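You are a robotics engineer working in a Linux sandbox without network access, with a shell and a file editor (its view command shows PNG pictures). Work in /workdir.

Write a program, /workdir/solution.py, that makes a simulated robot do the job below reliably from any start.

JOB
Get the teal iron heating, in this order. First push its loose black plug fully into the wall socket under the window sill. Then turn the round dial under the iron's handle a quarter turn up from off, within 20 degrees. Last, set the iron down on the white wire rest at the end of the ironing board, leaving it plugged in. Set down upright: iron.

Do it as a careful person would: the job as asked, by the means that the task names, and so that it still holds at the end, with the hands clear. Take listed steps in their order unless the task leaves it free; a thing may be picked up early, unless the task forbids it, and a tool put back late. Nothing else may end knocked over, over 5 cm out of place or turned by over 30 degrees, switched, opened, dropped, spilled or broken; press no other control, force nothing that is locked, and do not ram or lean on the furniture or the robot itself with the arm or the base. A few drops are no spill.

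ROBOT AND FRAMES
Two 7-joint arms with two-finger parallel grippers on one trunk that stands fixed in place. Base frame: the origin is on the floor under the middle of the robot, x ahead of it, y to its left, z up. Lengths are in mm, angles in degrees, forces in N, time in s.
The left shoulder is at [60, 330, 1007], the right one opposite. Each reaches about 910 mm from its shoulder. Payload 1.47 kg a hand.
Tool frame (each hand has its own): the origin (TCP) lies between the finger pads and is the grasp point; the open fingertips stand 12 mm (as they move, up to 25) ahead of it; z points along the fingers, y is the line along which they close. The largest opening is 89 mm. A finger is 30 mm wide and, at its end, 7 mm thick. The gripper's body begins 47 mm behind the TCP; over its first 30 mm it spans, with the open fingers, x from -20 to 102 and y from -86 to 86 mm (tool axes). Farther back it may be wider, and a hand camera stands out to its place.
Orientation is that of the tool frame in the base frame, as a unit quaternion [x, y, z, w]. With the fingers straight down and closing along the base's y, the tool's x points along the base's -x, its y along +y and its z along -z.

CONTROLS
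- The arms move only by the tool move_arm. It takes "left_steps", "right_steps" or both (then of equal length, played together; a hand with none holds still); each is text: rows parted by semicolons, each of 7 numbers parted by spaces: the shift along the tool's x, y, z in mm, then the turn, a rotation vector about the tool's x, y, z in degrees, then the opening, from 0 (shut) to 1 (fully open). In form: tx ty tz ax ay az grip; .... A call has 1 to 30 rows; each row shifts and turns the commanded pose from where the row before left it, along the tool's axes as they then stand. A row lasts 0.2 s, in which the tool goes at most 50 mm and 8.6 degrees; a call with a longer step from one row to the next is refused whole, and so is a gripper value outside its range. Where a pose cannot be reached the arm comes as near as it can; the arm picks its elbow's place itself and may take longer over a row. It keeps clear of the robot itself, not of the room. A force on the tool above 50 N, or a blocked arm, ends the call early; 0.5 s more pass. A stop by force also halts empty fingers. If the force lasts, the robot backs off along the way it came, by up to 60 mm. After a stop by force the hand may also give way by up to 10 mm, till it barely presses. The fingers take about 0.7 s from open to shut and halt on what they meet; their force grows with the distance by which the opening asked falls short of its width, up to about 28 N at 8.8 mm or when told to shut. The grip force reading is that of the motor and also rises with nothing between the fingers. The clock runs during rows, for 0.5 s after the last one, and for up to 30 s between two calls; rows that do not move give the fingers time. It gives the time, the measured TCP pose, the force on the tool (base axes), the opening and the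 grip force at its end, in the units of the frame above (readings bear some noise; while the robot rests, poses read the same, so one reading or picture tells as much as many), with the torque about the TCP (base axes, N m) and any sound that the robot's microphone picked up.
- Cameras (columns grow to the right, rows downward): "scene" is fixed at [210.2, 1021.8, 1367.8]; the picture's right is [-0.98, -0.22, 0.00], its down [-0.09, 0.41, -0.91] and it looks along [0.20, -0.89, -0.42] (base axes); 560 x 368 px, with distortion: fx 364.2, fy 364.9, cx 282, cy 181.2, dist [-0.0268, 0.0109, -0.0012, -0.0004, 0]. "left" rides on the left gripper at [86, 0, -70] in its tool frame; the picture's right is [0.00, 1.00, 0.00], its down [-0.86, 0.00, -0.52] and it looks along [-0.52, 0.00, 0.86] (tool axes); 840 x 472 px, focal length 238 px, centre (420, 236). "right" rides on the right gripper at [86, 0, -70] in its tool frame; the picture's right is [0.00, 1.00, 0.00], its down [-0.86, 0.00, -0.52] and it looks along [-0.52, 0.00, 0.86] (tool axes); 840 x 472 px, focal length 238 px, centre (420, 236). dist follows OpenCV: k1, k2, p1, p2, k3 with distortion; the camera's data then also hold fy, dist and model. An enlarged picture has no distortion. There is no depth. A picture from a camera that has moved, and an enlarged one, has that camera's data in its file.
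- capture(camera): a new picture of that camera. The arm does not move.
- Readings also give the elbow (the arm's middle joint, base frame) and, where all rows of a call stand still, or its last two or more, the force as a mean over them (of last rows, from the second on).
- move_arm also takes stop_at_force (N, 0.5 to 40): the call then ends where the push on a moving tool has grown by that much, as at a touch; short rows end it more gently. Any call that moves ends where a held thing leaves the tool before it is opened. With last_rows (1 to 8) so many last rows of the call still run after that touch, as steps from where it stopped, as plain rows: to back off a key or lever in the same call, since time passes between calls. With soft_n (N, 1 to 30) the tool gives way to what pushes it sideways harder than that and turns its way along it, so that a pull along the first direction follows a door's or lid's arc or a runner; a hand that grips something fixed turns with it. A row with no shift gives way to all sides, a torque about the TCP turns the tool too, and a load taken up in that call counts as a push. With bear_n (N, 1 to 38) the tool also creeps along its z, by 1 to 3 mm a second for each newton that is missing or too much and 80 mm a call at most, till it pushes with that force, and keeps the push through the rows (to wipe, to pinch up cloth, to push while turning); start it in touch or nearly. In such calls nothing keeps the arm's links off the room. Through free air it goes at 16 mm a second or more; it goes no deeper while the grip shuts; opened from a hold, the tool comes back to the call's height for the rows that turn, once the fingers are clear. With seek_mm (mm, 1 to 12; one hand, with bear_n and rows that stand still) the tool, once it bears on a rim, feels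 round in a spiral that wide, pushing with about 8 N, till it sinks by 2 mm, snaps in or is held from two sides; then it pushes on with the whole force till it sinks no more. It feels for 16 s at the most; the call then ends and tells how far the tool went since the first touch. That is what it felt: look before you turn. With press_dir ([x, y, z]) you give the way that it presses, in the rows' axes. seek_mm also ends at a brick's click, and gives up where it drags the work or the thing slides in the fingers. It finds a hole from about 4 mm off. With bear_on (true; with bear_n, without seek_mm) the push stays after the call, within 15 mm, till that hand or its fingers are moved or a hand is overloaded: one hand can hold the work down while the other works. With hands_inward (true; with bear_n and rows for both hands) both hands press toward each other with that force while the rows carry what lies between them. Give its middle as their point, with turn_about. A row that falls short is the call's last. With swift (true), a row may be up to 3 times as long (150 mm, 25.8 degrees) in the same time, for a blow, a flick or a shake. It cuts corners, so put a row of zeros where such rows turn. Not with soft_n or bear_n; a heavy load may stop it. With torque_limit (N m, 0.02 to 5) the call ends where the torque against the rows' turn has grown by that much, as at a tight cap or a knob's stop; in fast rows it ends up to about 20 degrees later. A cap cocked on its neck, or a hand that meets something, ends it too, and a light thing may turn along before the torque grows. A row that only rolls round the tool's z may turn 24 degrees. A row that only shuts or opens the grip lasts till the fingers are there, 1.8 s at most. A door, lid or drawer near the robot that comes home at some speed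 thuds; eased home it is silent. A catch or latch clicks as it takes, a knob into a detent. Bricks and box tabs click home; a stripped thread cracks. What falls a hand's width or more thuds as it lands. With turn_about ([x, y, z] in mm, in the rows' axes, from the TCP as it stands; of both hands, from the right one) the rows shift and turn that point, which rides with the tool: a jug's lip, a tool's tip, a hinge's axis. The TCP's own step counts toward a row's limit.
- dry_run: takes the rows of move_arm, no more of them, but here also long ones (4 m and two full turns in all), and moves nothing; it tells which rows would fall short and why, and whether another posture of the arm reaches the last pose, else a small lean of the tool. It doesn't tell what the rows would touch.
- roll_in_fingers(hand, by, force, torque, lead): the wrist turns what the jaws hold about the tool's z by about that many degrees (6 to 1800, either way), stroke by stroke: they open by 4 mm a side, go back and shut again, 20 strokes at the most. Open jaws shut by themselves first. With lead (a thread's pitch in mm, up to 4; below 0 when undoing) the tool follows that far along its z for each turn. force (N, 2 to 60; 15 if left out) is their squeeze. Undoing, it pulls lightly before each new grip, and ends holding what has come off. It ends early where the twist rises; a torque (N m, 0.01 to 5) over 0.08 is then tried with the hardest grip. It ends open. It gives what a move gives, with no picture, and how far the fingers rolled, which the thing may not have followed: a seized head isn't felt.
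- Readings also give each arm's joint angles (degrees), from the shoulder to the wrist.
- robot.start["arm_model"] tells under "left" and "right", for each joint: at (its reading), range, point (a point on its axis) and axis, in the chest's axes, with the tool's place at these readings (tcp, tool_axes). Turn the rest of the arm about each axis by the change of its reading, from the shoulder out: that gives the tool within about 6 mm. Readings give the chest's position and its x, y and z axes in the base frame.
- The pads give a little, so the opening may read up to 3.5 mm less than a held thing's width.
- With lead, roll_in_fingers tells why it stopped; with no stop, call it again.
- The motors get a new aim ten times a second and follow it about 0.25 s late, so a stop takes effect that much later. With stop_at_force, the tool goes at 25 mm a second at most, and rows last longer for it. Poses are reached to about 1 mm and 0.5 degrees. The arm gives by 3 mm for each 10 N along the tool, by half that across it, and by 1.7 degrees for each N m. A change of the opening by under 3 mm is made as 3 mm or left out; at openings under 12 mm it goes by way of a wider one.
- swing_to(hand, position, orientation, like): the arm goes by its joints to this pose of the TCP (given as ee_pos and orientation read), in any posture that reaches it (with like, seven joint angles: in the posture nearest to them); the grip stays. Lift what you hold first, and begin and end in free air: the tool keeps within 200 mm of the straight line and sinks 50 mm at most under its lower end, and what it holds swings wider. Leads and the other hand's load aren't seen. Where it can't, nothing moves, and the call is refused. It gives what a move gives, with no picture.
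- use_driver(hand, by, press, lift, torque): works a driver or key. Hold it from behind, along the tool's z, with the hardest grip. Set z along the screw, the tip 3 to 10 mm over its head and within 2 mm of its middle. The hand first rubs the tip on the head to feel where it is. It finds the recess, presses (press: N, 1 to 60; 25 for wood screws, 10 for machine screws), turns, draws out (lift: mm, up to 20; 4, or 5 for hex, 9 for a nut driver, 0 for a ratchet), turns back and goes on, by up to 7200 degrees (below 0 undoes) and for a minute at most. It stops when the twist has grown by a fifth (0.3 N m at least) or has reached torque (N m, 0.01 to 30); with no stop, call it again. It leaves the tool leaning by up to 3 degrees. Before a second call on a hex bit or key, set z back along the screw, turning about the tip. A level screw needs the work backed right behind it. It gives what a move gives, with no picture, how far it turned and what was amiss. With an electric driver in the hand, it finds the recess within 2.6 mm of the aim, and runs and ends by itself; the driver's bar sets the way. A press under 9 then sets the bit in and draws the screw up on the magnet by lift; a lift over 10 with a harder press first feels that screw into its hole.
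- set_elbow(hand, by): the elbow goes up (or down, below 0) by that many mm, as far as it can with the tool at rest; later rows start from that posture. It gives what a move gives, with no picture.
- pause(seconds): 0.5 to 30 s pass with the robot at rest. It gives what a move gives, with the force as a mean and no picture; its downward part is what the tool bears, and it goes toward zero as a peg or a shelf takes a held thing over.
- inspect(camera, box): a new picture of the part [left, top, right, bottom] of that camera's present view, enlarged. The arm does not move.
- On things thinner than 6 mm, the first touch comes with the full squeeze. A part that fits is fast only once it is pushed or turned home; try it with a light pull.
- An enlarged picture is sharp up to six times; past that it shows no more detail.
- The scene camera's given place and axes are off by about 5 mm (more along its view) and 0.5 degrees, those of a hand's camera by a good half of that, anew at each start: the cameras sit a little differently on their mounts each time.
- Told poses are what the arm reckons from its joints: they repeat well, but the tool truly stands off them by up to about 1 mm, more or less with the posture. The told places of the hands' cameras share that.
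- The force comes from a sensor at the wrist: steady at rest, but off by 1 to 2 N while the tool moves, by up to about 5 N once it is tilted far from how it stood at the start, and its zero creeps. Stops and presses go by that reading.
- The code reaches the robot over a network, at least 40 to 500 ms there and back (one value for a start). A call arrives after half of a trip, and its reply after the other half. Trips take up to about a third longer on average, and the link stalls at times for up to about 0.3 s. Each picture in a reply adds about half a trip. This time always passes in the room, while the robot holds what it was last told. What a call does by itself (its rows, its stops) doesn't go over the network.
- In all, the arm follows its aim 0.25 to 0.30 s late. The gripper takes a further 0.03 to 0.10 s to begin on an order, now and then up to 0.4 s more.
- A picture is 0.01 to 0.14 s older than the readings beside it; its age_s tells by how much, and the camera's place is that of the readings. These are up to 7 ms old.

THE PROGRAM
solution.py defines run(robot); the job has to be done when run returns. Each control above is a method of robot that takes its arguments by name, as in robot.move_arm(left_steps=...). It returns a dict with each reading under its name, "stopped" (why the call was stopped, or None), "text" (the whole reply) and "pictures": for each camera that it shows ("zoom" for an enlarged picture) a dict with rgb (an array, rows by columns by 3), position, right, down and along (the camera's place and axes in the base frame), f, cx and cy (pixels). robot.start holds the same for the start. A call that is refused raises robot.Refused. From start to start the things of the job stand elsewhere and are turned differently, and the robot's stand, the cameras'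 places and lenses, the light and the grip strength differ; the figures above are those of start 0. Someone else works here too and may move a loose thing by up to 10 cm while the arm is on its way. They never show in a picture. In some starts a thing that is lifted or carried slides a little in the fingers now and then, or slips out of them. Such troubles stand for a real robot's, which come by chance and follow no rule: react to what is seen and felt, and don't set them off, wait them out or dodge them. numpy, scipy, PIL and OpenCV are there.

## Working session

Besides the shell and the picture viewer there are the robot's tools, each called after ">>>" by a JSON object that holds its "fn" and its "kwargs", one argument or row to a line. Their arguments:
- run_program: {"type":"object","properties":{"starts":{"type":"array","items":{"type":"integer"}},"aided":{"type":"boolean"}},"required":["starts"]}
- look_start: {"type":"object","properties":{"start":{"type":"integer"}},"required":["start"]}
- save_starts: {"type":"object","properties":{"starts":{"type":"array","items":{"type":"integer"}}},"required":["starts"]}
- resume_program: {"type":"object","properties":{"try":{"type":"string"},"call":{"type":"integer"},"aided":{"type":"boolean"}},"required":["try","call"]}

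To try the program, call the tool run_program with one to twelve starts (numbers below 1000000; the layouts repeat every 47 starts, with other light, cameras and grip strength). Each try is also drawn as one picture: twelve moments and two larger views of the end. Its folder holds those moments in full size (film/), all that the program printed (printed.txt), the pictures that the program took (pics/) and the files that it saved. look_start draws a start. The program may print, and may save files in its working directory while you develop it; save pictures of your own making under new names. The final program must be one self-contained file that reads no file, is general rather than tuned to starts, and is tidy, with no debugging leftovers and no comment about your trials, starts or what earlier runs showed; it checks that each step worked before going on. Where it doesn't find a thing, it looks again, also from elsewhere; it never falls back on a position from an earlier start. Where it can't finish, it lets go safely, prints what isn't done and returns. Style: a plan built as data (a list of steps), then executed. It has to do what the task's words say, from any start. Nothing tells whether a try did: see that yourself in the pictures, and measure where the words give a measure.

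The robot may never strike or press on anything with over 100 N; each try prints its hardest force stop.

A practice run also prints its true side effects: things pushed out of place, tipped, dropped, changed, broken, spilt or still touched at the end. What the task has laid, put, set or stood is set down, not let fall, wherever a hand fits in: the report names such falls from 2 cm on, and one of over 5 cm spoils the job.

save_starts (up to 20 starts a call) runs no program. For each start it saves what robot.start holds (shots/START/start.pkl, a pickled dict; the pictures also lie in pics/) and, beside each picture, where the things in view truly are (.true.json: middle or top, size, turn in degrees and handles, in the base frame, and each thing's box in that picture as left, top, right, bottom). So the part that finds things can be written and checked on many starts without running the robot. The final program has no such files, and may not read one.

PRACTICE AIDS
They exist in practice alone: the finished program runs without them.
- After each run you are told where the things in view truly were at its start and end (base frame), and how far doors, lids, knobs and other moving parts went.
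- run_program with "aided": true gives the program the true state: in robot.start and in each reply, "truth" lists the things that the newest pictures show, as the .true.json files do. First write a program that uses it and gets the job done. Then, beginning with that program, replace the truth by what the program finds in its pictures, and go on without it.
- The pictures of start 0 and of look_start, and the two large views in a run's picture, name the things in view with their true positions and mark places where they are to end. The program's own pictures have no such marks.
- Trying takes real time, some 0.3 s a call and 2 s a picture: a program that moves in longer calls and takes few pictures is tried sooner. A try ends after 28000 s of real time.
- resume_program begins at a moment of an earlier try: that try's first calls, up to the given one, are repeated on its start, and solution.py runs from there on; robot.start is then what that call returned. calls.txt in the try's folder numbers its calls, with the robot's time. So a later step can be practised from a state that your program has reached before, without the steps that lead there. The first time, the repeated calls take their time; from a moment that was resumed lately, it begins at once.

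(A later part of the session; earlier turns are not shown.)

```bash
cd /workdir; cat dev/src/00* 2>/dev/null; cat dev/src/10_geom* dev/src/20_view* dev/src/30_gripper*
```

```text
"""Plug the iron in, turn its dial a quarter turn and set it on the wire rest.

Lengths are in mm and angles in degrees, unless a name says otherwise. A pose is a
Pose(place, axes) in the base frame; the columns of `axes` are its x, y and z.
"""
import itertools
from collections import namedtuple

import cv2
import numpy as np
from scipy import ndimage
from scipy.spatial.transform import Rotation

X, Y, Z = np.eye(3)


class Trouble(Exception):
    """A step did not work."""


# ---------------------------------------------------------------- geometry

class Pose(namedtuple("Pose", "place axes")):
    def __matmul__(self, other):
        return Pose(self.of(other.place), self.axes @ other.axes)

    def of(self, points):
        """Points of this frame, given in the outer frame."""
        return np.asarray(points, float) @ self.axes.T + self.place

    def local(self, points):
        """Points of the outer frame, given in this frame."""
        return (np.asarray(points, float) - self.place) @ self.axes

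    def inverse(self):
        return Pose(-self.place @ self.axes, self.axes.T)

    def shifted(self, by):
        return Pose(self.place + by, self.axes)

    def ahead(self, by):
        return self.shifted(by * self.axes[:, 2])

    def turned(self, rotation, about):
        return Pose(about + rotation @ (self.place - about), rotation @ self.axes)

    def gap(self, other):
        """Distance and angle to another pose."""
        return norm(other.place - self.place), norm(turn_vector(self.axes.T @ other.axes))


def norm(v):
    return np.linalg.norm(v, axis=-1)


def unit(v):
    v = np.asarray(v, float)
    return v / np.maximum(norm(v), 1e-12)[..., None]


def turn(vector):
    return cv2.Rodrigues(np.radians(np.array(vector, float)))[0]


def turn_vector(rotation):
    return Rotation.from_matrix(rotation).as_rotvec(degrees=True)


def axes_along(z, x_near):
    z = unit(z)
    x = unit(x_near - np.dot(x_near, z) * z)
    return np.column_stack([x, np.cross(z, x), z])


def facing_down(camera_heading):
    return axes_along(-Z, turn(camera_heading * Z) @ X)


def heading(v):
    return np.degrees(np.arctan2(v[1], v[0]))


def wrap(angle):
    return (angle + 180) % 360 - 180


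def box_distance(points, low, high):
    outside = np.maximum(np.subtract(low, points), np.subtract(points, high))
    return norm(np.maximum(outside, 0)) + np.minimum(outside.max(-1), 0)


def grid(*ranges):
    return np.array(list(itertools.product(*ranges)), float)


def circle(radius, z=0.0, count=24):
    a = np.arange(count) * 2 * np.pi / count
    return np.column_stack([radius * np.cos(a), radius * np.sin(a), np.full(count, float(z))])


# ---------------------------------------------------------------- pictures

class View:
    """A picture with the pose of its camera (x right, y down, z ahead)."""

    def __init__(self, picture, correction=None):
        self.rgb = np.asarray(picture["rgb"], np.float32)
        axes = np.column_stack([picture[k] for k in ("right", "down", "along")])
        self.pose = Pose(np.array(picture["position"], float), Rotation.from_matrix(axes).as_matrix())
        if correction is not None:
            self.pose = self.pose @ correction
        self.f = picture["f"]
        self.centre = np.array([picture["cx"], picture["cy"]]) - 0.5
        self.grey = self.rgb.mean(axis=2)
        self.smooth = cv2.GaussianBlur(self.rgb, (0, 0), 0.9)
        self.open = np.pad(np.ones(np.array(self.grey.shape) - 6, np.float32), 3)

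    @property
    def eye(self):
        return self.pose.place

    def project(self, points):
        q = self.pose.local(points)
        return q[..., :2] / np.maximum(q[..., 2:], 1e-3) * self.f + self.centre

    def rays(self, pixels):
        q = (np.asarray(pixels, float) - self.centre) / self.f
        return unit(np.concatenate([q, np.ones_like(q[..., :1])], -1) @ self.pose.axes.T)

    def on_plane(self, pixels, point, normal=Z):
        d = self.rays(pixels)
        return self.eye + d * ((point - self.eye) @ normal / (d @ normal))[..., None]

    def shows(self, points):
        """Whether the points lie within the picture, and not behind the camera's own hand."""
        return self.sample(self.open, points) > 0.99

    def hide(self, corners):
        """Mark what lies behind a convex thing as hidden."""
        hull = cv2.convexHull(np.clip(self.project(corners), -1e4, 1e4).round().astype(np.int32))
        cv2.fillConvexPoly(self.open, hull, 0.0)

    def sample(self, image, points):
        """Values of `image`, which is laid out as this picture, where the points show."""
        uv = np.clip(self.project(points), -1e4, 1e4)
        count = uv.size // 2
        padded = np.resize(uv.reshape(-1, 2).astype(np.float32), (count // 1024 + 1, 1024, 2))
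        values = cv2.remap(image, padded, None, cv2.INTER_LINEAR, borderMode=cv2.BORDER_REPLICATE)
        return values.reshape(-1, *image.shape[2:])[:count].reshape(uv.shape[:-1] + image.shape[2:])

    def pixels_per_mm(self, point):
        return self.f / self.pose.local(point)[2]


def meeting_point(eyes, directions):
    """The point nearest to all rays, and its largest distance from them."""
    across = np.eye(3) - np.einsum("ni,nj->nij", directions, directions)
    point = np.linalg.solve(across.sum(0), np.einsum("nij,nj->i", across, eyes))
    return point, norm(np.einsum("nij,nj->ni", across, point - np.array(eyes))).max()


class Part:
    """A convex piece of a model: all within `radius` of the hull of `corners`.

    `tone` is +1 for a piece darker than what lies behind it, -1 for a lighter one and
    0 where it may be either. Pieces of the same or a higher `layer` hide its outline.
    """

    def __init__(self, corners, radius, tone=0, spacing=2.0, layer=0):
        self.corners = np.asarray(corners, float)
        self.radius, self.tone, self.spacing, self.layer = radius, tone, spacing, layer

    def sides(self, eye):
        """Start, end and outward normal of each straight side of the outline seen from `eye`."""
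        d = self.corners - eye
        q = d @ axes_along(d.mean(0), np.array([0.48, 0.6, 0.64]))
        order = cv2.convexHull((1000 * q[:, :2] / q[:, 2:]).astype(np.float32), returnPoints=False)[:, 0]
        following = np.roll(order, -1)
        return self.corners[order], self.corners[following], unit(np.cross(d[following], d[order]))

    def outline(self, eye):
        start, end, normal = self.sides(eye)
        length = norm(np.cross(end - start, unit(start - eye)))
        ends = np.cumsum(length)
        at = np.arange(self.spacing / 2, ends[-1], self.spacing)
        side = np.searchsorted(ends, at)
        share = 1 - (ends[side] - at) / length[side]
        points = start[side] + share[:, None] * (end - start)[side] + self.radius * normal[side]
        return points, normal[side]

    def covers(self, eye, points, margin=0.7):
        """Whether the points show within this piece's outline, or within `margin` of it."""
        start, end, normal = self.sides(eye)
        seen, first = unit(points - eye), unit(start - eye)
        side, off = unit(end - eye) - first, seen[:, None] - first
        share = np.clip((off * side).sum(2) / np.maximum((side * side).sum(1), 1e-12), 0, 1)
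        distance = norm(off - share[..., None] * side) * norm(start + share[..., None] * (end - start) - eye)
        return ((seen @ normal.T).max(1) < 0) | (distance.min(1) < self.radius + margin)


def tracer(parts):
    """A function that gives points, normals, tones and part numbers of a model's outline."""
    def trace(view, pose):
        eye, pieces = pose.local(view.eye), []
        for number, part in enumerate(parts):
            points, normals = part.outline(eye)
            keep = np.ones(len(points), bool)
            for other in parts:
                if other is not part and other.layer >= part.layer:
                    keep &= ~other.covers(eye, points)
            pieces.append((points[keep], normals[keep], np.full(keep.sum(), part.tone), np.full(keep.sum(), number)))
        columns = [np.concatenate(column) for column in zip(*pieces)]
        keep = view.shows(pose.of(columns[0]))
        return [column[keep] for column in columns]
    return trace


def edge_search(view, points, normals, tones, reach):
    """For each outline point: how far out along its normal an edge lies, and how clear it is (0..1)."""
    pixel = 1 / view.pixels_per_mm(points.mean(0))
    step = max(pixel / 2, reach / 12)
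    span = max(2, round(max(1.5 * pixel, 0.35) / step))
    count = int(np.ceil(reach / step))
    offsets = np.arange(-count - span, count + span + 1) * step
    along = 2 * pixel * np.cross(normals, unit(points - view.eye))[:, None]
    places = points[:, None] + offsets[:, None] * normals[:, None]
    profile = view.sample(view.smooth, np.array([places - along, places, places + along])).mean(0) + 30

    def edge_strength(levels):
        rise = levels[:, 2 * span:] - levels[:, :-2 * span]
        light = rise.mean(2)
        tint = norm(rise - light[..., None])
        return np.where(tones[:, None] == 0, abs(light), light * tones[:, None]) + 1.5 * tint

    contrast, slope = edge_strength(np.log(profile)), edge_strength(profile)
    offsets = offsets[span:-span]
    rows = np.arange(len(points))
    best = (contrast * np.exp(-0.7 * (offsets / reach) ** 2)).argmax(1)
    for _ in range(4):
        centre = np.clip(best, 1, len(offsets) - 2)
        near = slope[rows[:, None], centre[:, None] + [-1, 0, 1]]
        best = centre + near.argmax(1) - 1
    bend = np.minimum(near[:, 0] - 2 * near[:, 1] + near[:, 2], -1e-6)
    shift = offsets[centre] + step * np.clip((near[:, 0] - near[:, 2]) / (2 * bend), -1, 1)
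    clear = np.clip(contrast[rows, centre], 0, None) ** 2
    return shift, clear / (clear + 0.13 ** 2)


Fit = namedtuple("Fit", "pose marks parts")


def fit_outline(views, trace, pose, reaches, spread=(20, 20, 20, 30, 30, 30), prior=None, play=0.01):
    """Move a model until its outline lies on the pictures' edges.

    `trace(view, pose)` gives the outline in the model's frame. `spread` tells how far the
    pose may be off `prior` (three shifts and three turns, in the model's axes), and `play`
    how far each camera may stand off its told place. The marks tell for each outline point
    how well it ends on an edge (0..1).
    """
    prior = prior or pose
    stiffness = 1 / np.r_[spread, np.full(3 * len(views), play)] ** 2
    slack = np.zeros((len(views), 3))
    for reach in reaches:
        found = []
        for k, view in enumerate(views):
            seen = pose.shifted(pose.axes @ slack[k])
            points, normals, tones, parts = trace(view, seen)
            if len(points):
                slopes = np.hstack([normals, np.radians(np.cross(points, normals)),
                                    np.kron(np.eye(len(views))[k], normals)])
                found.append((slopes, parts, *edge_search(view, seen.of(points), normals @ pose.axes.T, tones, reach)))
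        if not found:
            return Fit(pose, np.zeros(1), np.zeros(1))
        slopes, parts, shifts, clear = map(np.concatenate, zip(*found))
        back = pose.inverse() @ prior
        pull = stiffness * np.r_[back.place, turn_vector(back.axes), -slack.ravel()]
        move, scale = np.zeros(len(stiffness)), reach / 3
        for _ in range(4):
            weighted = slopes.T * clear / (1 + ((shifts - slopes @ move) / scale) ** 2) / max(scale, 0.7) ** 2
            move = np.linalg.solve(weighted @ slopes + np.diag(stiffness), weighted @ shifts + pull)
        pose = pose @ Pose(move[:3], turn(move[3:6]))
        slack += move[6:].reshape(-1, 3)
    return Fit(pose, clear * np.exp(-((shifts - slopes @ move) / (reach / 2)) ** 2), parts)


# ---------------------------------------------------------------- the gripper

FULL_OPENING = 88.9
CAMERA = Pose(np.array([86.0, 0, -70]), axes_along([-0.517, 0, 0.856], Y))


def fingertip(opening):
    """How far the fingertips stand ahead of the TCP."""
    return np.sqrt(55 ** 2 - (opening / 2 - 9) ** 2) - 29.7


def finger_edges(opening):
    """Tracer for the edges of the fingers that the hand's own camera sees against the room."""
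    tip, y = fingertip(opening), opening / 2
    lines = np.array([[[-11, y, tip - 1.2], [11, y, tip - 1.2]],
                      [[-15, y, tip - 26], [-15, y, tip - 5]],
                      [[16, y + 6.5, tip - 13], [16, y + 6.5, tip - 4]],
                      [[14.7, y + 2.8, tip - 1.5], [14.7, y + 5.8, tip - 1.5]]])
    outward = np.array([[0, -1, 1], [-1, -1, 0], [1, 1, 0], [1, 0, 1]])
    share = np.linspace(0, 1, 10)[:, None, None]
    points = (lines[:, 0] + share * (lines[:, 1] - lines[:, 0])).reshape(-1, 3)
    points, along, outward = (np.vstack([v, v * [1, -1, 1]]) for v in (
        points, np.tile(lines[:, 1] - lines[:, 0], (10, 1)), np.tile(outward, (10, 1))))

    def trace(view, pose):
        normals = unit(np.cross(along, points - pose.local(view.eye)))
        normals *= np.sign((normals * outward).sum(1))[:, None]
        return points, normals, np.ones(len(points)), np.zeros(len(points))
    return trace


def camera_correction(view, opening):
    """How the camera truly sits on its hand, judged by where it shows the fingers; and how sure."""
    told = view.pose @ CAMERA.inverse()
    trace = finger_edges(opening)
    fits = [fit_outline([view], trace, told.shifted(told.axes @ nudge), (5, 3, 2, 1.2, 1, 1),
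                        (3, 3, 3, 0.3, 0.3, 0.3), told) for nudge in (0 * X, 3 * X, -3 * X, 3 * Y, -3 * Y)]
    best = max(fits, key=lambda fit: fit.marks.mean())
    return CAMERA.inverse() @ best.pose.inverse() @ view.pose, best.marks.mean()


def hand_view(picture, correction, opening):
    """A hand camera's picture, with the camera's true place and the hand itself masked."""
    view = View(picture, correction)
    tool = view.pose @ (CAMERA @ correction).inverse()
    tip, y = fingertip(opening), opening / 2
    for side in (-1, 1):
        view.hide(tool.of(grid([-17, 17], [y - 1, y + 8], [tip - 45, tip + 1]) * [1, side, 1]))
        view.hide(tool.of(grid([-10, 10], [y, y + 13], [tip - 45, tip - 8]) * [1, side, 1]))
        view.hide(tool.of(np.vstack([grid([-20, 20], [y + 2, y + 38], [tip - 62, tip - 38]),
                                     grid([-20, 20], [10, 65], [-75])]) * [1, side, 1]))
    view.hide(tool.of(grid([-24, 24], [-60, 60], [-90, -46])))
    return view
```

```bash
cd /workdir; cat dev/src/40_find*
```

```text
# ---------------------------------------------------------------- finding the things

def mirrored(points):
    return np.vstack([points, np.array(points) * [1, -1, 1]])


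def largest_patch(mask):
    count, labels, stats, centres = cv2.connectedComponentsWithStats(mask.astype(np.uint8))
    if count < 2:
        return 0, None
    best = 1 + stats[1:, cv2.CC_STAT_AREA].argmax()
    return stats[best, cv2.CC_STAT_AREA], centres[best]


def hue(view, first, second):
    """How much stronger one colour channel is than another, against the picture's usual cast."""
    ratio = np.log((view.smooth[..., first] + 8) / (view.smooth[..., second] + 8))
    return ratio - np.median(ratio[view.grey > np.percentile(view.grey, 60)])


# The iron's frame: origin under its middle, x from the nose to the heel, z up.
DIAL = np.array([15.0, 0, 74])
DIAL_RADIUS, DIAL_HEIGHT, HANDLE_RADIUS = 20.8, 8.0, 15.0
HANDLE = np.array([[-68.5, 0, 69], [-58, 0, 109], [-42, 0, 123], [79.5, 0, 132], [114.5, 0, 115], [122, 0, 76]])
SOLE = mirrored([[-131, 1, 1], [-110, 14, 1], [-70, 28, 1], [-20, 42, 1], [40, 50, 1], [100, 54, 1], [140, 55, 1]])
IRON_BACK = mirrored([[-119, 2, 48], [-60, 12.5, 70], [15, 22, 74], [137, 40, 70]])
IRON_PARTS = [Part(np.vstack([SOLE, SOLE + 23 * Z, IRON_BACK]), 1, spacing=6),
              Part(DIAL + np.vstack([circle(DIAL_RADIUS - 2, z) for z in (1.6, DIAL_HEIGHT - 2.4)]), 2, layer=1),
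              *(Part(HANDLE[k:k + 2], radius, spacing=5, layer=2) for k, radius in enumerate((18, 18, 15.2, 16, 16)))]
trace_iron = tracer(IRON_PARTS)
STANDING = (20, 20, 20, 0.01, 0.01, 20)


def teal(view):
    green = hue(view, 1, 0)
    return (green > 0.22) & (hue(view, 1, 2) > -0.35 * green) & (view.open > 0)


def find_iron(views, level=None):
    """The pose of the iron on its sole, or None. One view will do where the sole's `level` is known."""
    masks = [teal(view) for view in views]
    patches = [(view, largest_patch(cv2.dilate(mask.astype(np.uint8), np.ones((9, 9)))))
               for view, mask in zip(views, masks)]
    patches = [(view, centre) for view, (area, centre) in patches if area > 800]
    if len(patches) < (2 if level is None else 1):
        return None
    if level is None:
        middle = meeting_point([v.eye for v, _ in patches], [v.rays(c) for v, c in patches])[0] - 35 * Z
    else:
        middle = np.mean([v.on_plane(c, (level + 35) * Z) for v, c in patches], 0) - 35 * Z

    def overlap(pose):
        """How well the body covers the teal pixels, and the handle leaves them free."""
        total = 0
        for view, mask in zip(views, masks):
            drawn = np.zeros(mask.shape, np.uint8)
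            cv2.fillConvexPoly(drawn, cv2.convexHull(view.project(pose.of(IRON_PARTS[0].corners)).astype(np.int32)), 1)
            width = int(2 * HANDLE_RADIUS * view.pixels_per_mm(pose.of(HANDLE[2])))
            cv2.polylines(drawn, [view.project(pose.of(HANDLE)).astype(np.int32)], False, 0, int(np.clip(width, 1, 200)))
            drawn = (drawn > 0) & (view.open > 0)
            total += np.count_nonzero(drawn & mask) / max(np.count_nonzero(drawn | mask), 1)
        return total / len(views)

    guesses = [Pose(middle, turn(yaw * Z)) @ Pose(-30 * X, np.eye(3)) for yaw in range(0, 360, 12)]
    spread = STANDING if level is None else (20, 20, 1, *STANDING[3:])
    nudges = [Pose(way * X, np.eye(3)) for way in (-12, 12)] + [Pose(way * Y, np.eye(3)) for way in (-6, 6)]
    nudges += [Pose(0 * X, turn(way * Z)) for way in (-4, 4)]
    nudges += [Pose(way * Z, np.eye(3)) for way in (-8, 8) if level is None]
    fits = []
    for guess in sorted(guesses, key=overlap)[-4:]:
        for _ in range(12):
            better = max([guess] + [guess @ nudge for nudge in nudges], key=overlap)
            if better is guess:
                break
            guess = better
        fits.append(fit_outline(views, trace_iron, guess, (10, 7, 5, 3, 2.5, 2), spread, play=0.5))
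    best = max(fits, key=lambda fit: overlap(fit.pose) + fit.marks.mean())
    return best.pose if overlap(best.pose) > 0.5 and best.marks.mean() > 0.25 else None


def iron_distance(iron, points):
    points = iron.local(points)
    return np.minimum(box_distance(points, [-133, -57, 0], [142, 57, 70]),
                      box_distance(points, [-88, -20, 0], [140, 20, 152]))


def dial_angle(views, iron):
    """How far the dial's white pointer stands clockwise from off, which is towards the nose; or None."""
    angles = np.arange(0, 360, 2)
    spokes = DIAL + DIAL_HEIGHT * Z + np.arange(9, 18, 1.5)[:, None, None] * circle(1, count=len(angles)) * [-1, 1, 1]
    marks = []
    for view in views:
        hidden = ~view.shows(iron.of(spokes))
        for part in IRON_PARTS[2:]:
            hidden |= part.covers(iron.local(view.eye), spokes.reshape(-1, 3), 3).reshape(hidden.shape)
        white = np.log(view.sample(view.smooth[..., 0], iron.of(spokes)) + 25)
        white = ndimage.maximum_filter1d(white, 3, axis=1, mode="wrap")
        ridge = white - np.maximum(np.roll(white, 11, 1), np.roll(white, -11, 1))
        marks.append(np.where(hidden.mean(0) > 0.3, np.nan, np.sort(ridge, 0)[:4].mean(0)))
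    marks = ndimage.gaussian_filter1d(np.nansum(marks, 0) / np.maximum(np.isfinite(marks).sum(0), 1), 1.5, mode="wrap")
    return wrap(angles[marks.argmax()] - 135) + 135 if marks.max() > 0.15 else None


# The board's frame: origin in the middle of its top, x towards the wall, y towards the rest.
BOARD_HALF_WIDTH, BOARD_END = 190.0, 496.0
BOARD_RIM = np.array([[s * x, y, 0.0] for s in (-1, 1) for x, y in (
    (12, -612), (40, -596), (155, -328), (174, -272), (180, -225), (180, 462), (173, 479), (156, 486))])
BOARD_PART = Part(np.vstack([BOARD_RIM - 10 * Z, BOARD_RIM - 22 * Z]), 10, spacing=12, layer=1)
REST = np.array([0.0, 564, -19])
REST_PARTS = [Part([[-115, 619, -23.5], [115, 619, -23.5]], 4.5, -1, 6),
              *(Part([[x, 500, -22], [x, 612, -22]], 3, -1, 6) for x in (-100, -33.3, 33.3, 100))]


def find_board(views, iron):
    """The pose of the board that the iron stands on, or None."""
    level = iron.place[2]
    offsets = grid(np.arange(-170, 171, 5), np.arange(-400, 561, 5), [0])
    rim, outward = BOARD_PART.outline(5000 * Z)
    guesses = []
    for yaw in (-8, -4, 0, 4, 8):
        axes, evidence = turn(yaw * Z), 0
        places = (iron.place + offsets)[:, None] + (rim[::5] @ axes.T) * [1, 1, 0] - 5 * Z
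        for view in views:
            inner, outer = (view.sample(view.smooth, places + side * outward[::5] @ axes.T) + 30 for side in (-8, 8))
            evidence = evidence + (np.minimum(norm(np.log(inner / outer)), 0.4) * view.shows(places)).sum(1)
        guesses.append(Pose(np.r_[iron.place[:2] + offsets[evidence.argmax(), :2], level], axes))
    fits = [fit_outline(views, tracer([BOARD_PART]), guess, (20, 14, 10, 6, 4, 3), (30, 30, 3, 0.01, 0.01, 10))
            for guess in guesses]
    best = max(fits, key=lambda fit: fit.marks.sum())
    return best.pose if best.marks.mean() > 0.3 else None


def fit_rest(views, board):
    """The board's pose as the wires of its rest show it, or None."""
    fit = fit_outline(views, tracer([BOARD_PART] + REST_PARTS), board, (8, 5, 3, 2, 2), (6, 6, 2, 0.01, 0.01, 0.3))
    wires = fit.marks[fit.parts > 0]
    return fit.pose if len(wires) > 40 and wires.mean() > 0.3 else None


def board_margin(points):
    """How far points of the board's frame lie inside its rim, seen from above."""
    start, _, normal = BOARD_PART.sides(1e6 * Z)
    return BOARD_PART.radius - (points[..., :2] @ normal[:, :2].T - (start * normal)[:, :2].sum(1)).max(-1)


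def board_spots(board, height, inset, step):
    spots = grid(np.arange(-220, 221, step), np.arange(-640, 521, step), [height])
    return board.of(spots[board_margin(spots) > inset])


def find_reel(views, board):
    """The foot of the warm-coloured thread reel on the board, or None."""
    spots = board_spots(board, 25, 20, 4)
    marks = np.array([np.where(view.shows(spots), view.sample(cv2.blur(hue(view, 0, 2), (9, 9)), spots), np.nan)
                      for view in views])
    warmth = np.nan_to_num(np.fmin.reduce(marks))
    if warmth.max() < 0.3:
        return None
    near = (warmth > 0.7 * warmth.max()) & (norm(spots - spots[warmth.argmax()]) < 30)
    return spots[near].mean(0) - 25 * Z


# The plug's frame: origin in the middle of its body, x along the row of pins, the cord
# leaving along -y and the pins along -z.
PLUG_HALF, PLUG_ROUNDING = np.array([17.6, 19.65, 11.5]), 5.1
PLUG_WIDTH, PLUG_FRONT, PIN_LENGTH, PIN_SPACING = 36.0, 12.0, 19.0, 19.0
PLUG_PARTS = [Part(grid([-1, 1], [-1, 1], [-1, 1]) * (PLUG_HALF - PLUG_ROUNDING), PLUG_ROUNDING, 1, 2.5),
              Part([[0, -20, 2], [0, -33, 2]], 5.5, 1),
              *(Part([[x, 0, -PLUG_FRONT], [x, 0, 2.2 - PLUG_FRONT - PIN_LENGTH]], 2.2)
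                for x in (-PIN_SPACING / 2, PIN_SPACING / 2))]
trace_plug, trace_plug_body = tracer(PLUG_PARTS), tracer(PLUG_PARTS[:1])


def dark_lumps(views, spots):
    """For each spot: how much it looks like a dark thing of the plug's size."""
    marks = []
    for view in views:
        shade = np.log(view.smooth.mean(2) + 20)
        across = axes_along(spots.mean(0) - view.eye, np.array([0.8, 0.6, 0])).T
        inner = view.sample(shade, spots[:, None] + np.vstack([circle(13, count=10), circle(6, count=5)]) @ across)
        outer = view.sample(shade, spots[:, None] + circle(35, count=16) @ across)
        darker = np.sort(outer)[:, 1:11] - np.sort(inner)[:, 5:14].mean(1, keepdims=True)
        marks.append(np.where(view.shows(spots), (np.clip(darker, -0.2, 0.3) + 0.15 * darker).mean(1), np.nan))
    return np.nan_to_num(np.fmax(marks, 0).sum(0) / np.maximum(np.isfinite(marks).sum(0), 1.5))


def plug_places(views, board, others):
    """Places on the board where the plug may lie, the likeliest first."""
    spots = board_spots(board, 25, -25, 4)
    spots = spots[others(spots) > 12]
    marks, places = dark_lumps(views, spots), []
    while marks.max() > 0.08 and len(places) < 3:
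        places.append(spots[marks.argmax()])
        marks[norm(spots - places[-1]) < 50] = 0
    return places


def plug_bottom(pose):
    return min(pose.of(part.corners)[:, 2].min() - part.radius for part in PLUG_PARTS)


def plug_guesses(views, middle):
    """Poses of the plug's body, within 12 mm of `middle`, whose outlines suit the views best."""
    turns = Rotation.random(1500, random_state=1).as_matrix()
    sides = turns.transpose(0, 2, 1)
    half, shifts = PLUG_HALF - PLUG_ROUNDING, grid(*[np.arange(-10, 11, 2.5)] * 3)
    shifts = shifts[norm(shifts) < 12]
    evidence = np.zeros((len(turns), len(shifts)), np.float32)
    for view in views:
        across = axes_along(middle - view.eye, np.array([0.8, 0.6, 0]))
        flat = middle + grid(np.arange(-48, 48), np.arange(-48, 48), [0]).reshape(96, 96, 3) @ across.T
        blurred = cv2.GaussianBlur(view.rgb, (0, 0), 0.5 * view.pixels_per_mm(middle))
        shade = np.log(view.sample(blurred, flat).mean(2) + 25)
        slope = np.stack([ndimage.gaussian_filter(shade, 1.3, order) for order in ((1, 0), (0, 1))], -1)
        size = norm(slope)[..., None]
        slope *= (view.shows(flat)[..., None] / (size + 0.05)).astype(np.float32)
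        ways = circle(1, count=32)[:, :2]
        facing = np.clip(slope @ ways.T, 0, None) ** 2
        normals = unit(np.cross(sides, across[:, 2]))
        centres = np.einsum("nab,b,nbi->nai", np.sign(np.round(normals @ turns, 6)), half, sides) + PLUG_ROUNDING * normals
        length = half * norm(np.cross(sides, across[:, 2])) + 2
        moved = np.round(shifts @ across[:, :2]).astype(int) @ [96 * 32, 32]
        for side, share in itertools.product((-1, 1), (-0.8, 0, 0.8)):
            pixel = np.round((side * centres + share * half[:, None] * sides) @ across[:, :2]).astype(int) + 48
            index = pixel @ [96 * 32, 32] + (side * normals @ across[:, :2] @ ways.T).argmax(-1)
            evidence += np.einsum("na,nas->ns", length / length.sum(1, keepdims=True),
                                  facing.ravel()[index[..., None] + moved])
    guesses = []
    for k in np.argsort(-evidence.max(1))[:150]:
        if all(abs(np.diag(turns[k].T @ other.axes)).min() < 0.95 for other in guesses):
            guesses.append(Pose(middle + shifts[evidence[k].argmax()], turns[k]))
    return guesses[:10]


def plug_merit(views, fit, level):
    """How well the boot and pins of a fit suit the pictures of a plug that lies at `level`."""
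    merit = 0.012 * (fit.marks[fit.parts == 1] - 0.3).sum() / len(views)
    merit += 0.008 * (fit.marks[fit.parts > 1] - 0.25).sum() / len(views)
    pins = fit.pose.of(grid([-PIN_SPACING / 2, PIN_SPACING / 2], [0], np.arange(-28, -14, 2)))
    boot = fit.pose.of(grid([-3, 0, 3], [-24, -28, -32], [2]))
    for view in views:
        shade = np.log(view.smooth.mean(2) + 20)
        body = np.median(view.sample(shade, fit.pose.of(grid([-10, 0, 10], [-12, 0, 12], [-5, 5]))))
        merit -= 0.3 * np.clip(view.sample(shade, boot) - body - 0.4, 0, 0.6).mean() / len(views)
        if fit.pose.local(view.eye)[2] < -PLUG_FRONT:
            merit += 0.1 * (np.clip(view.sample(shade, pins) - body, 0, 0.6).mean() - 0.3) / len(views)
    return merit - 0.02 * min(max(abs(plug_bottom(fit.pose) - level) - 2.5, 0), 8)


def fit_plug(views, near, level):
    """The pose of the plug that lies about `near`, and the merit of that pose."""
    spots = near + grid(*[np.arange(-24, 25, 3)] * 3)
    marks = dark_lumps(views, spots)
    middle, bodies, distinct = spots[marks >= marks.max() - 0.02].mean(0), [], []
    for _ in range(2):
        bodies += [fit_outline(views, trace_plug_body, guess, (5, 4, 3, 2, 1.5, 1.2), play=0.5)
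                   for guess in plug_guesses(views, middle)]
        bodies.sort(key=lambda fit: -fit.marks.mean())
        middle = bodies[0].pose.place
    for fit in bodies:
        if all(abs(np.diag(fit.pose.axes.T @ other.pose.axes)).min() < 0.99 for other in distinct):
            distinct.append(fit)
    fits = [(body, fit_outline(views, trace_plug, body.pose @ Pose(0 * X, turn(flip)), (1.5, 1.2), play=0.5))
            for body in distinct[:3] for flip in (0 * X, 180 * X, 180 * Y, 180 * Z)]
    merits = [body.marks.mean() + plug_merit(views, fit, level) for body, fit in fits]
    return fits[np.argmax(merits)][1].pose, max(merits)


def fit_held_plug(view, expected):
    """The pose of the plug between the fingers, where it may have slid or swung from `expected`; or None."""
    def fit_from(y, z, pitch):
        guess = expected @ Pose(np.array([0.0, y, z]), turn(pitch * X))
        return fit_outline([view], trace_plug, guess, (3, 2, 1.5, 1.2, 1), (0.7, 2, 2, 3, 0.7, 0.7))

    fit = fit_from(0, 0, 0)
    if fit.marks.mean() < 0.6:
        fits = [fit_from(*guess) for guess in grid([-10, -5, 0, 5, 10], [-10, -5, 0, 5], [-14, 0, 14])]
        fit = max([fit] + fits, key=lambda fit: fit.marks.mean() - 0.003 * sum(fit.pose.gap(expected)))
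    return fit.pose if fit.marks.mean() > 0.3 else None


# The socket's frame: origin on its face between the holes, y up and z out of the wall.
PLATE_HALF = 41.0
HOLES = np.array([[-PIN_SPACING / 2, 0, 0], [PIN_SPACING / 2, 0, 0]])
SOCKET_PARTS = [Part(grid([-1, 1], [-1, 1], [0, 1]) * [PLATE_HALF - 1, PLATE_HALF - 1, -1] - 2.5 * Z, 1, spacing=4),
                Part(circle(25.3, count=48), 0.1, 1, 4, layer=1),
                *(Part(hole + circle(2.9), 0.1, 1, 1, layer=2) for hole in HOLES)]
trace_socket = tracer(SOCKET_PARTS)
SEATED = Pose(PLUG_FRONT * Z, np.eye(3))


def socket_places(views, board):
    """Poses on a wall behind the board at which the views show two holes in a plate, the likeliest first."""
    axes, first = axes_along(-board.axes[:, 0], -board.axes[:, 1]), views[0]
    specks = cv2.morphologyEx(np.log(first.smooth.mean(2) + 20), cv2.MORPH_BLACKHAT, np.ones((7, 7))) * first.open
    peaks = np.argwhere((specks == ndimage.maximum_filter(specks, 5)) & (specks > 0.1))
    pixels = peaks[np.argsort(-specks[tuple(peaks.T)])[:400], ::-1]
    places = np.vstack([first.on_plane(pixels, board.of(depth * X), axes[:, 2]) for depth in range(220, 900, 3)])
    places = places[first.pose.local(places)[:, 2] > 0] - axes @ HOLES[0]
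    face = np.vstack([circle(18, count=10), circle(33, count=12), [0 * X]])
    marks = np.full(len(places), np.inf)
    for view in views:
        shade = np.log(view.smooth.mean(2) + 20)
        holes, around = (view.sample(shade, places[:, None] + points @ axes.T) for points in (HOLES, face))
        marks = np.minimum(marks, (around.min(1) - holes.max(1) - around.std(1)) * view.shows(places))
    found = []
    while len(places) and marks.max() > 0.04 and len(found) < 3:
        found.append(Pose(places[marks.argmax()], axes))
        marks[norm(places - found[-1].place) < 60] = 0
    return found


def fit_socket(views, guess, spread):
    """The socket's pose, within about `spread` of `guess`, or None."""
    reaches = [reach for reach in (8, 5, 3) if reach <= 2 * spread] + [2, 1.2, 0.8]
    fit = fit_outline(views, trace_socket, guess, reaches, (spread, spread, spread, 0.01, 0.3, 0.01), play=0.4)
    return fit.pose if fit.marks.mean() > 0.35 else None


def socket_is_taken(views, socket):
    """Whether something dark covers the middle of the socket."""
    def shade(points):
        return np.median([view.sample(view.grey, socket.of(points)) for view in views])
    return shade(circle(5, PLUG_FRONT)) < 0.55 * shade(circle(36))


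def hide_plug(view, plug):
    view.hide(plug.of(grid([-1, 1], [-1, 1], [-1, 1]) * (PLUG_HALF + 2)))
    view.hide(plug.of(grid([-13, 13], [-3, 3], [-PLUG_FRONT, -PLUG_FRONT - PIN_LENGTH - 1])))


def plug_gap(views, socket):
    """The socket's pose and how far the plug in it stands out from its face, or None."""
    fits = [fit_outline(views, trace_plug_body, socket @ SEATED.ahead(gap), (3, 2, 1.5, 1.2), (3, 3, 3, 2, 2, 2), play=0.4)
            for gap in (0, 5, 10, 15)]
    plug = max(fits, key=lambda fit: fit.marks.mean())
    for view in views:
        view.hide(plug.pose.of(grid([-1, 1], [-1, 1], [-1, 1]) * (PLUG_HALF + 2)))
    socket = fit_socket(views, socket, 3)
    if socket is None or plug.marks.mean() < 0.35:
        return None
    return socket, socket.local(plug.pose.place)[2] - PLUG_FRONT
```

```bash
cd /workdir; cat dev/src/50_arm* dev/src/60_room*
```

```text
# ---------------------------------------------------------------- the arms

PICTURE_SIZE = np.array([840, 472])


def between(start, goal, long_way=False, stride=120.0, swing=40.0):
    """Poses that lead from `start` to `goal`; the tool rolls the short way round or the long way."""
    tilt = np.cross(start.axes[:, 2], goal.axes[:, 2])
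    tilt = unit(tilt) * np.degrees(np.arctan2(norm(tilt), start.axes[:, 2] @ goal.axes[:, 2]))
    roll = turn_vector((turn(tilt) @ start.axes).T @ goal.axes)[2]
    if long_way:
        roll -= np.copysign(360, roll)
    shift = goal.place - start.place
    count = max(1, int(np.ceil(max(norm(shift) / stride, np.hypot(norm(tilt), roll) / swing) - 0.01)))
    return [Pose(start.place + share * shift, turn(share * tilt) @ start.axes @ turn(share * roll * Z))
            for share in np.arange(1, count + 1) / count]


def divided(poses, stride, swing):
    """The way through `poses`, without the first, in steps no longer than given."""
    return [pose for start, goal in zip(poses, poses[1:]) if max(start.gap(goal)) > 0.01
            for pose in between(start, goal, False, stride, swing)]


class Linkage:
    """An arm's joints, to foresee which postures a way asks for."""

    def __init__(self, model, chest):
        self.at, self.limits = np.array(model["at"]), np.array(model["range"]).T
        self.points, self.axes = chest + model["point"], unit(model["axis"])
        self.tool = Pose(chest + model["tcp"], np.array(model["tool_axes"]).T)

    def posed(self, angles):
        """The tool's pose, and a point and the axis of each joint."""
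        frame, points, axes = Pose(0 * X, np.eye(3)), [], []
        for point, axis, change in zip(self.points, self.axes, angles - self.at):
            rotation = turn(change * axis)
            frame = frame @ Pose(point - rotation @ point, rotation)
            points.append(frame.of(point))
            axes.append(frame.axes @ axis)
        return frame @ self.tool, np.array(points), np.array(axes)

    def follow(self, angles, poses):
        """How awkward it is to go through `poses` (inf if out of reach), and the elbow and wrist at each."""
        strain, joints = 0.0, []
        for pose in poses:
            for _ in range(10):
                tool, points, axes = self.posed(angles)
                miss = np.r_[pose.place - tool.place, 4 * turn_vector(pose.axes @ tool.axes.T)]
                if norm(miss) < 0.5:
                    break
                slopes = np.hstack([np.radians(np.cross(axes, tool.place - points)), 4 * axes])
                wanted = np.clip(angles * [1, 1, 0, 1, 1, 1, 1], self.limits[0] + 6, self.limits[1] - 6)
                urge = 4.0 * (wanted != angles)
                urge[2] = 0.02
                step = np.linalg.solve(slopes @ slopes.T + np.diag(urge + 0.1), slopes @ miss + urge * (wanted - angles))
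                angles = np.clip(angles + step * min(1, 25 / abs(step).max()), *self.limits)
            if norm(miss) > 8:
                return np.inf, []
            strain = max(strain, 3 * max(abs(angles[2]) - 25, 0) + 3 * max(abs(angles[6]) - 155, 0) + 20 * norm(miss))
            joints.append(points[[3, 5]])
        return strain, joints


class Arm:
    """One arm with its gripper and camera. `readings` is shared by both arms."""

    def __init__(self, robot, side, readings):
        self.robot, self.side, self.readings = robot, side, readings
        self.linkage = Linkage(readings["arm_model"][side], np.array(readings["chest position"]))
        self.shoulder = self.linkage.points[0]
        self.asked, self.aimed = self.opening, self.pose
        self.correction = camera_correction(View(readings["pictures"][side]), self.opening)[0]
        self.first_view = hand_view(readings["pictures"][side], self.correction, self.opening)

    @property
    def pose(self):
        return Pose(self.reading("ee_pos"), Rotation.from_quat(self.reading("orientation")).as_matrix())

    @property
    def aim(self):
        """The pose that the next rows start from."""
        distance, angle = self.aimed.gap(self.pose)
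        return self.aimed if distance < 2.5 and angle < 1.5 else self.pose

    @property
    def opening(self):
        return float(self.reading("grip_width"))

    @property
    def force(self):
        return self.reading("ft_force")

    def reading(self, name):
        return np.array(self.readings[f"{self.side}_{name}"], float)

    def call(self, control, **arguments):
        reply = getattr(self.robot, control)(**arguments)
        self.readings.update(reply)
        return reply

    def steps(self, poses):
        """The rows that lead from the present pose through `poses`, as an argument of a call."""
        rows = []
        for before, pose in zip([self.aim] + poses, poses):
            step = before.inverse() @ pose
            rows.append([*step.place, *turn_vector(step.axes), min(self.asked / FULL_OPENING, 1)])
        return {f"{self.side}_steps": "; ".join(" ".join(f"{value:.4f}" for value in row) for row in rows)}

    def foresee(self, poses):
        return self.linkage.follow(self.reading("joint angles"), poses)

    def reaches(self, poses):
        try:
            return "fall short" not in self.robot.dry_run(**self.steps(poses[:30]))["text"]
        except self.robot.Refused:
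            return False

    def move(self, poses, stride=45.0, swing=8.0, **options):
        """Go through `poses`. Gives why the arm stopped early, or None."""
        way, stopped = divided([self.aim] + poses, stride, swing), None
        while way and not stopped:
            stopped = self.play(way[:30], **options)["stopped"]
            way = divided([self.aim] + way[30:], 49, 8.5)
        return stopped

    def go(self, poses, **options):
        """Go through `poses`, where nothing should be in the way."""
        stopped = self.move(poses, **options)
        distance, angle = self.pose.gap(poses[-1])
        if stopped or distance > 12 or angle > 6:
            raise Trouble(stopped or f"the {self.side} hand fell short")

    def play(self, way, **options):
        reply = self.call("move_arm", **self.steps(way), **options)
        self.aimed = self.pose if reply["stopped"] or "bear_n" in options else way[-1]
        return reply

    def stay(self, rows=1, **options):
        return self.play([self.aim] * rows, **options)

    def grip(self, opening):
        self.asked = opening
        self.stay()

    def would_see(self, pose, points):
        """The share of `points` that the camera shows past the open fingers, with the tool at `pose`."""
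        return self.first_view.shows(self.first_view.pose.of((pose @ CAMERA).local(points))).mean()

    def view(self, point=None, radius=None):
        """A picture of the hand's camera: all of it, or enlarged round `point`."""
        self.stay()
        if point is None:
            picture = self.call("capture", camera=self.side)["pictures"][self.side]
        else:
            seen = (self.pose @ CAMERA @ self.correction).local(point)
            focal = self.first_view.f
            size = PICTURE_SIZE * np.clip(2 * radius * focal * norm(seen) / seen[2] ** 2 / PICTURE_SIZE[1], 1 / 6, 1)
            corner = np.clip(seen[:2] / seen[2] * focal + (PICTURE_SIZE - size) / 2, 0, PICTURE_SIZE - size)
            box = [int(round(value)) for value in (*corner, *(corner + size))]
            picture = self.call("inspect", camera=self.side, box=box)["pictures"]["zoom"]
        return hand_view(picture, self.correction, self.opening)


# ---------------------------------------------------------------- ways through the room

def hand_balls(opening):
    """Centres (in the tool's frame) and radii of balls that fill out the hand."""
    tip, y = fingertip(opening), opening / 2
    balls = [[x, y + 4, tip - 8, 8] for x in (-8, 8)]
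    balls += [[0, y + 6, tip - 25, 16], [0, y + 16, tip - 48, 22], [0, 45, -68, 30], [0, 25, -105, 38],
              [0, 0, -145, 48], [0, 0, -195, 50], [0, 0, -245, 55],
              [92, 0, -80, 28], [55, 0, -85, 22], [-42, 0, -105, 24]]
    balls = np.array(balls, float)
    balls = np.vstack([balls, balls * [1, -1, 1, 1]])
    return balls[:, :3], balls[:, 3]


class Room:
    """Where the things are, as far as they have been found."""

    def __init__(self):
        self.board = self.iron = self.reel = self.socket = None

    @property
    def level(self):
        return self.board.place[2]

    def loose_distance(self, points):
        """How far points are from the iron and the reel."""
        distance = iron_distance(self.iron, points)
        if self.reel is not None:
            distance = np.minimum(distance, box_distance(points - self.reel, [-15, -15, 0], [15, 15, 40]))
        return distance

    def distance(self, points):
        """How far points are from all that is known."""
        if self.board is None:
            return np.full(points.shape[:-1], np.inf)
        over = self.board.local(points)
        beside = np.maximum(-board_margin(over), 0)
        distance = np.minimum(np.where(beside > 0, np.hypot(beside, np.maximum(over[..., 2], 0)), over[..., 2]),
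                              self.loose_distance(points))
        if self.socket is not None:
            before = self.socket.local(points)
            sill = box_distance(before, [-2000, 78, -100], [2000, 2000, 30])
            distance = np.minimum(distance, np.minimum(before[..., 2], sill))
        return distance

    def clearance(self, poses, opening, joints=()):
        """The least gap that the hand, and the forearm between `joints`, leave at each pose."""
        centres, radii = hand_balls(opening)
        gaps = (self.distance(np.array([pose.of(centres) for pose in poses])) - radii).min(1)
        if len(joints):
            elbows, wrists = np.array(joints).transpose(1, 0, 2)
            forearms = elbows + np.linspace(0, 1, 6)[:, None, None] * (wrists - elbows)
            gaps = np.minimum(gaps, self.distance(forearms).min(0) - 55)
        return gaps

    def ways(self, arm, goal, then=()):
        """Clear ways to `goal` after which the arm can go on through `then`, each with its cost."""
        start, opening = arm.aim, max(arm.asked, arm.opening)
        needed = min(15, *(self.clearance([start, goal], opening) - 1))
        found = []
        for long_way in (False, True):
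            for height in (0, self.level + 130, self.level + 260) if self.board else (0,):
                up, over = (pose.shifted(max(height - pose.place[2], 0) * Z) for pose in (start, goal))
                way = [up, *between(up, over, long_way), goal]
                if self.clearance(divided([start] + way, 25, 10), opening).min() < needed:
                    continue
                strain, joints = arm.foresee(way + divided([goal, *then], 120, 40))
                if joints and self.clearance(way, opening, joints[:len(way)]).min() >= min(needed, 0):
                    found.append((strain + sum(a.gap(b)[1] for a, b in zip([start] + way, way)) / 4, way))
                break
        return found

    def travel(self, arm, choices, **options):
        """Take the arm to the easiest of `choices`, each (goal, poses to follow, extra cost). Gives its number."""
        ways = [(cost + extra, number, way) for number, (goal, then, extra) in enumerate(choices)
                for cost, way in self.ways(arm, goal, then)]
        for _, number, way in sorted(ways, key=lambda entry: entry[0])[:6]:
            if arm.reaches(way + divided([way[-1], *choices[number][1]], 400, 90)):
                arm.go(way, **options)
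                return number
        return None


def camera_poses(eye, target):
    """Tool poses, with the fingers more or less down, whose camera stands at `eye` and has `target` in view."""
    towards = target - eye
    lean = max(np.degrees(np.arccos(-unit(towards)[2])) - 38, 0) * unit(np.cross(towards, Z))
    choices = [turn(lean) @ facing_down(heading(-towards) + roll) for roll in range(-105, 106, 35)]
    return [Pose(eye - axes @ CAMERA.place, axes) for axes in choices]


def ring(centre, bearings, distance, height):
    return [centre + distance * turn(bearing * Z) @ X + height * Z for bearing in bearings]
```

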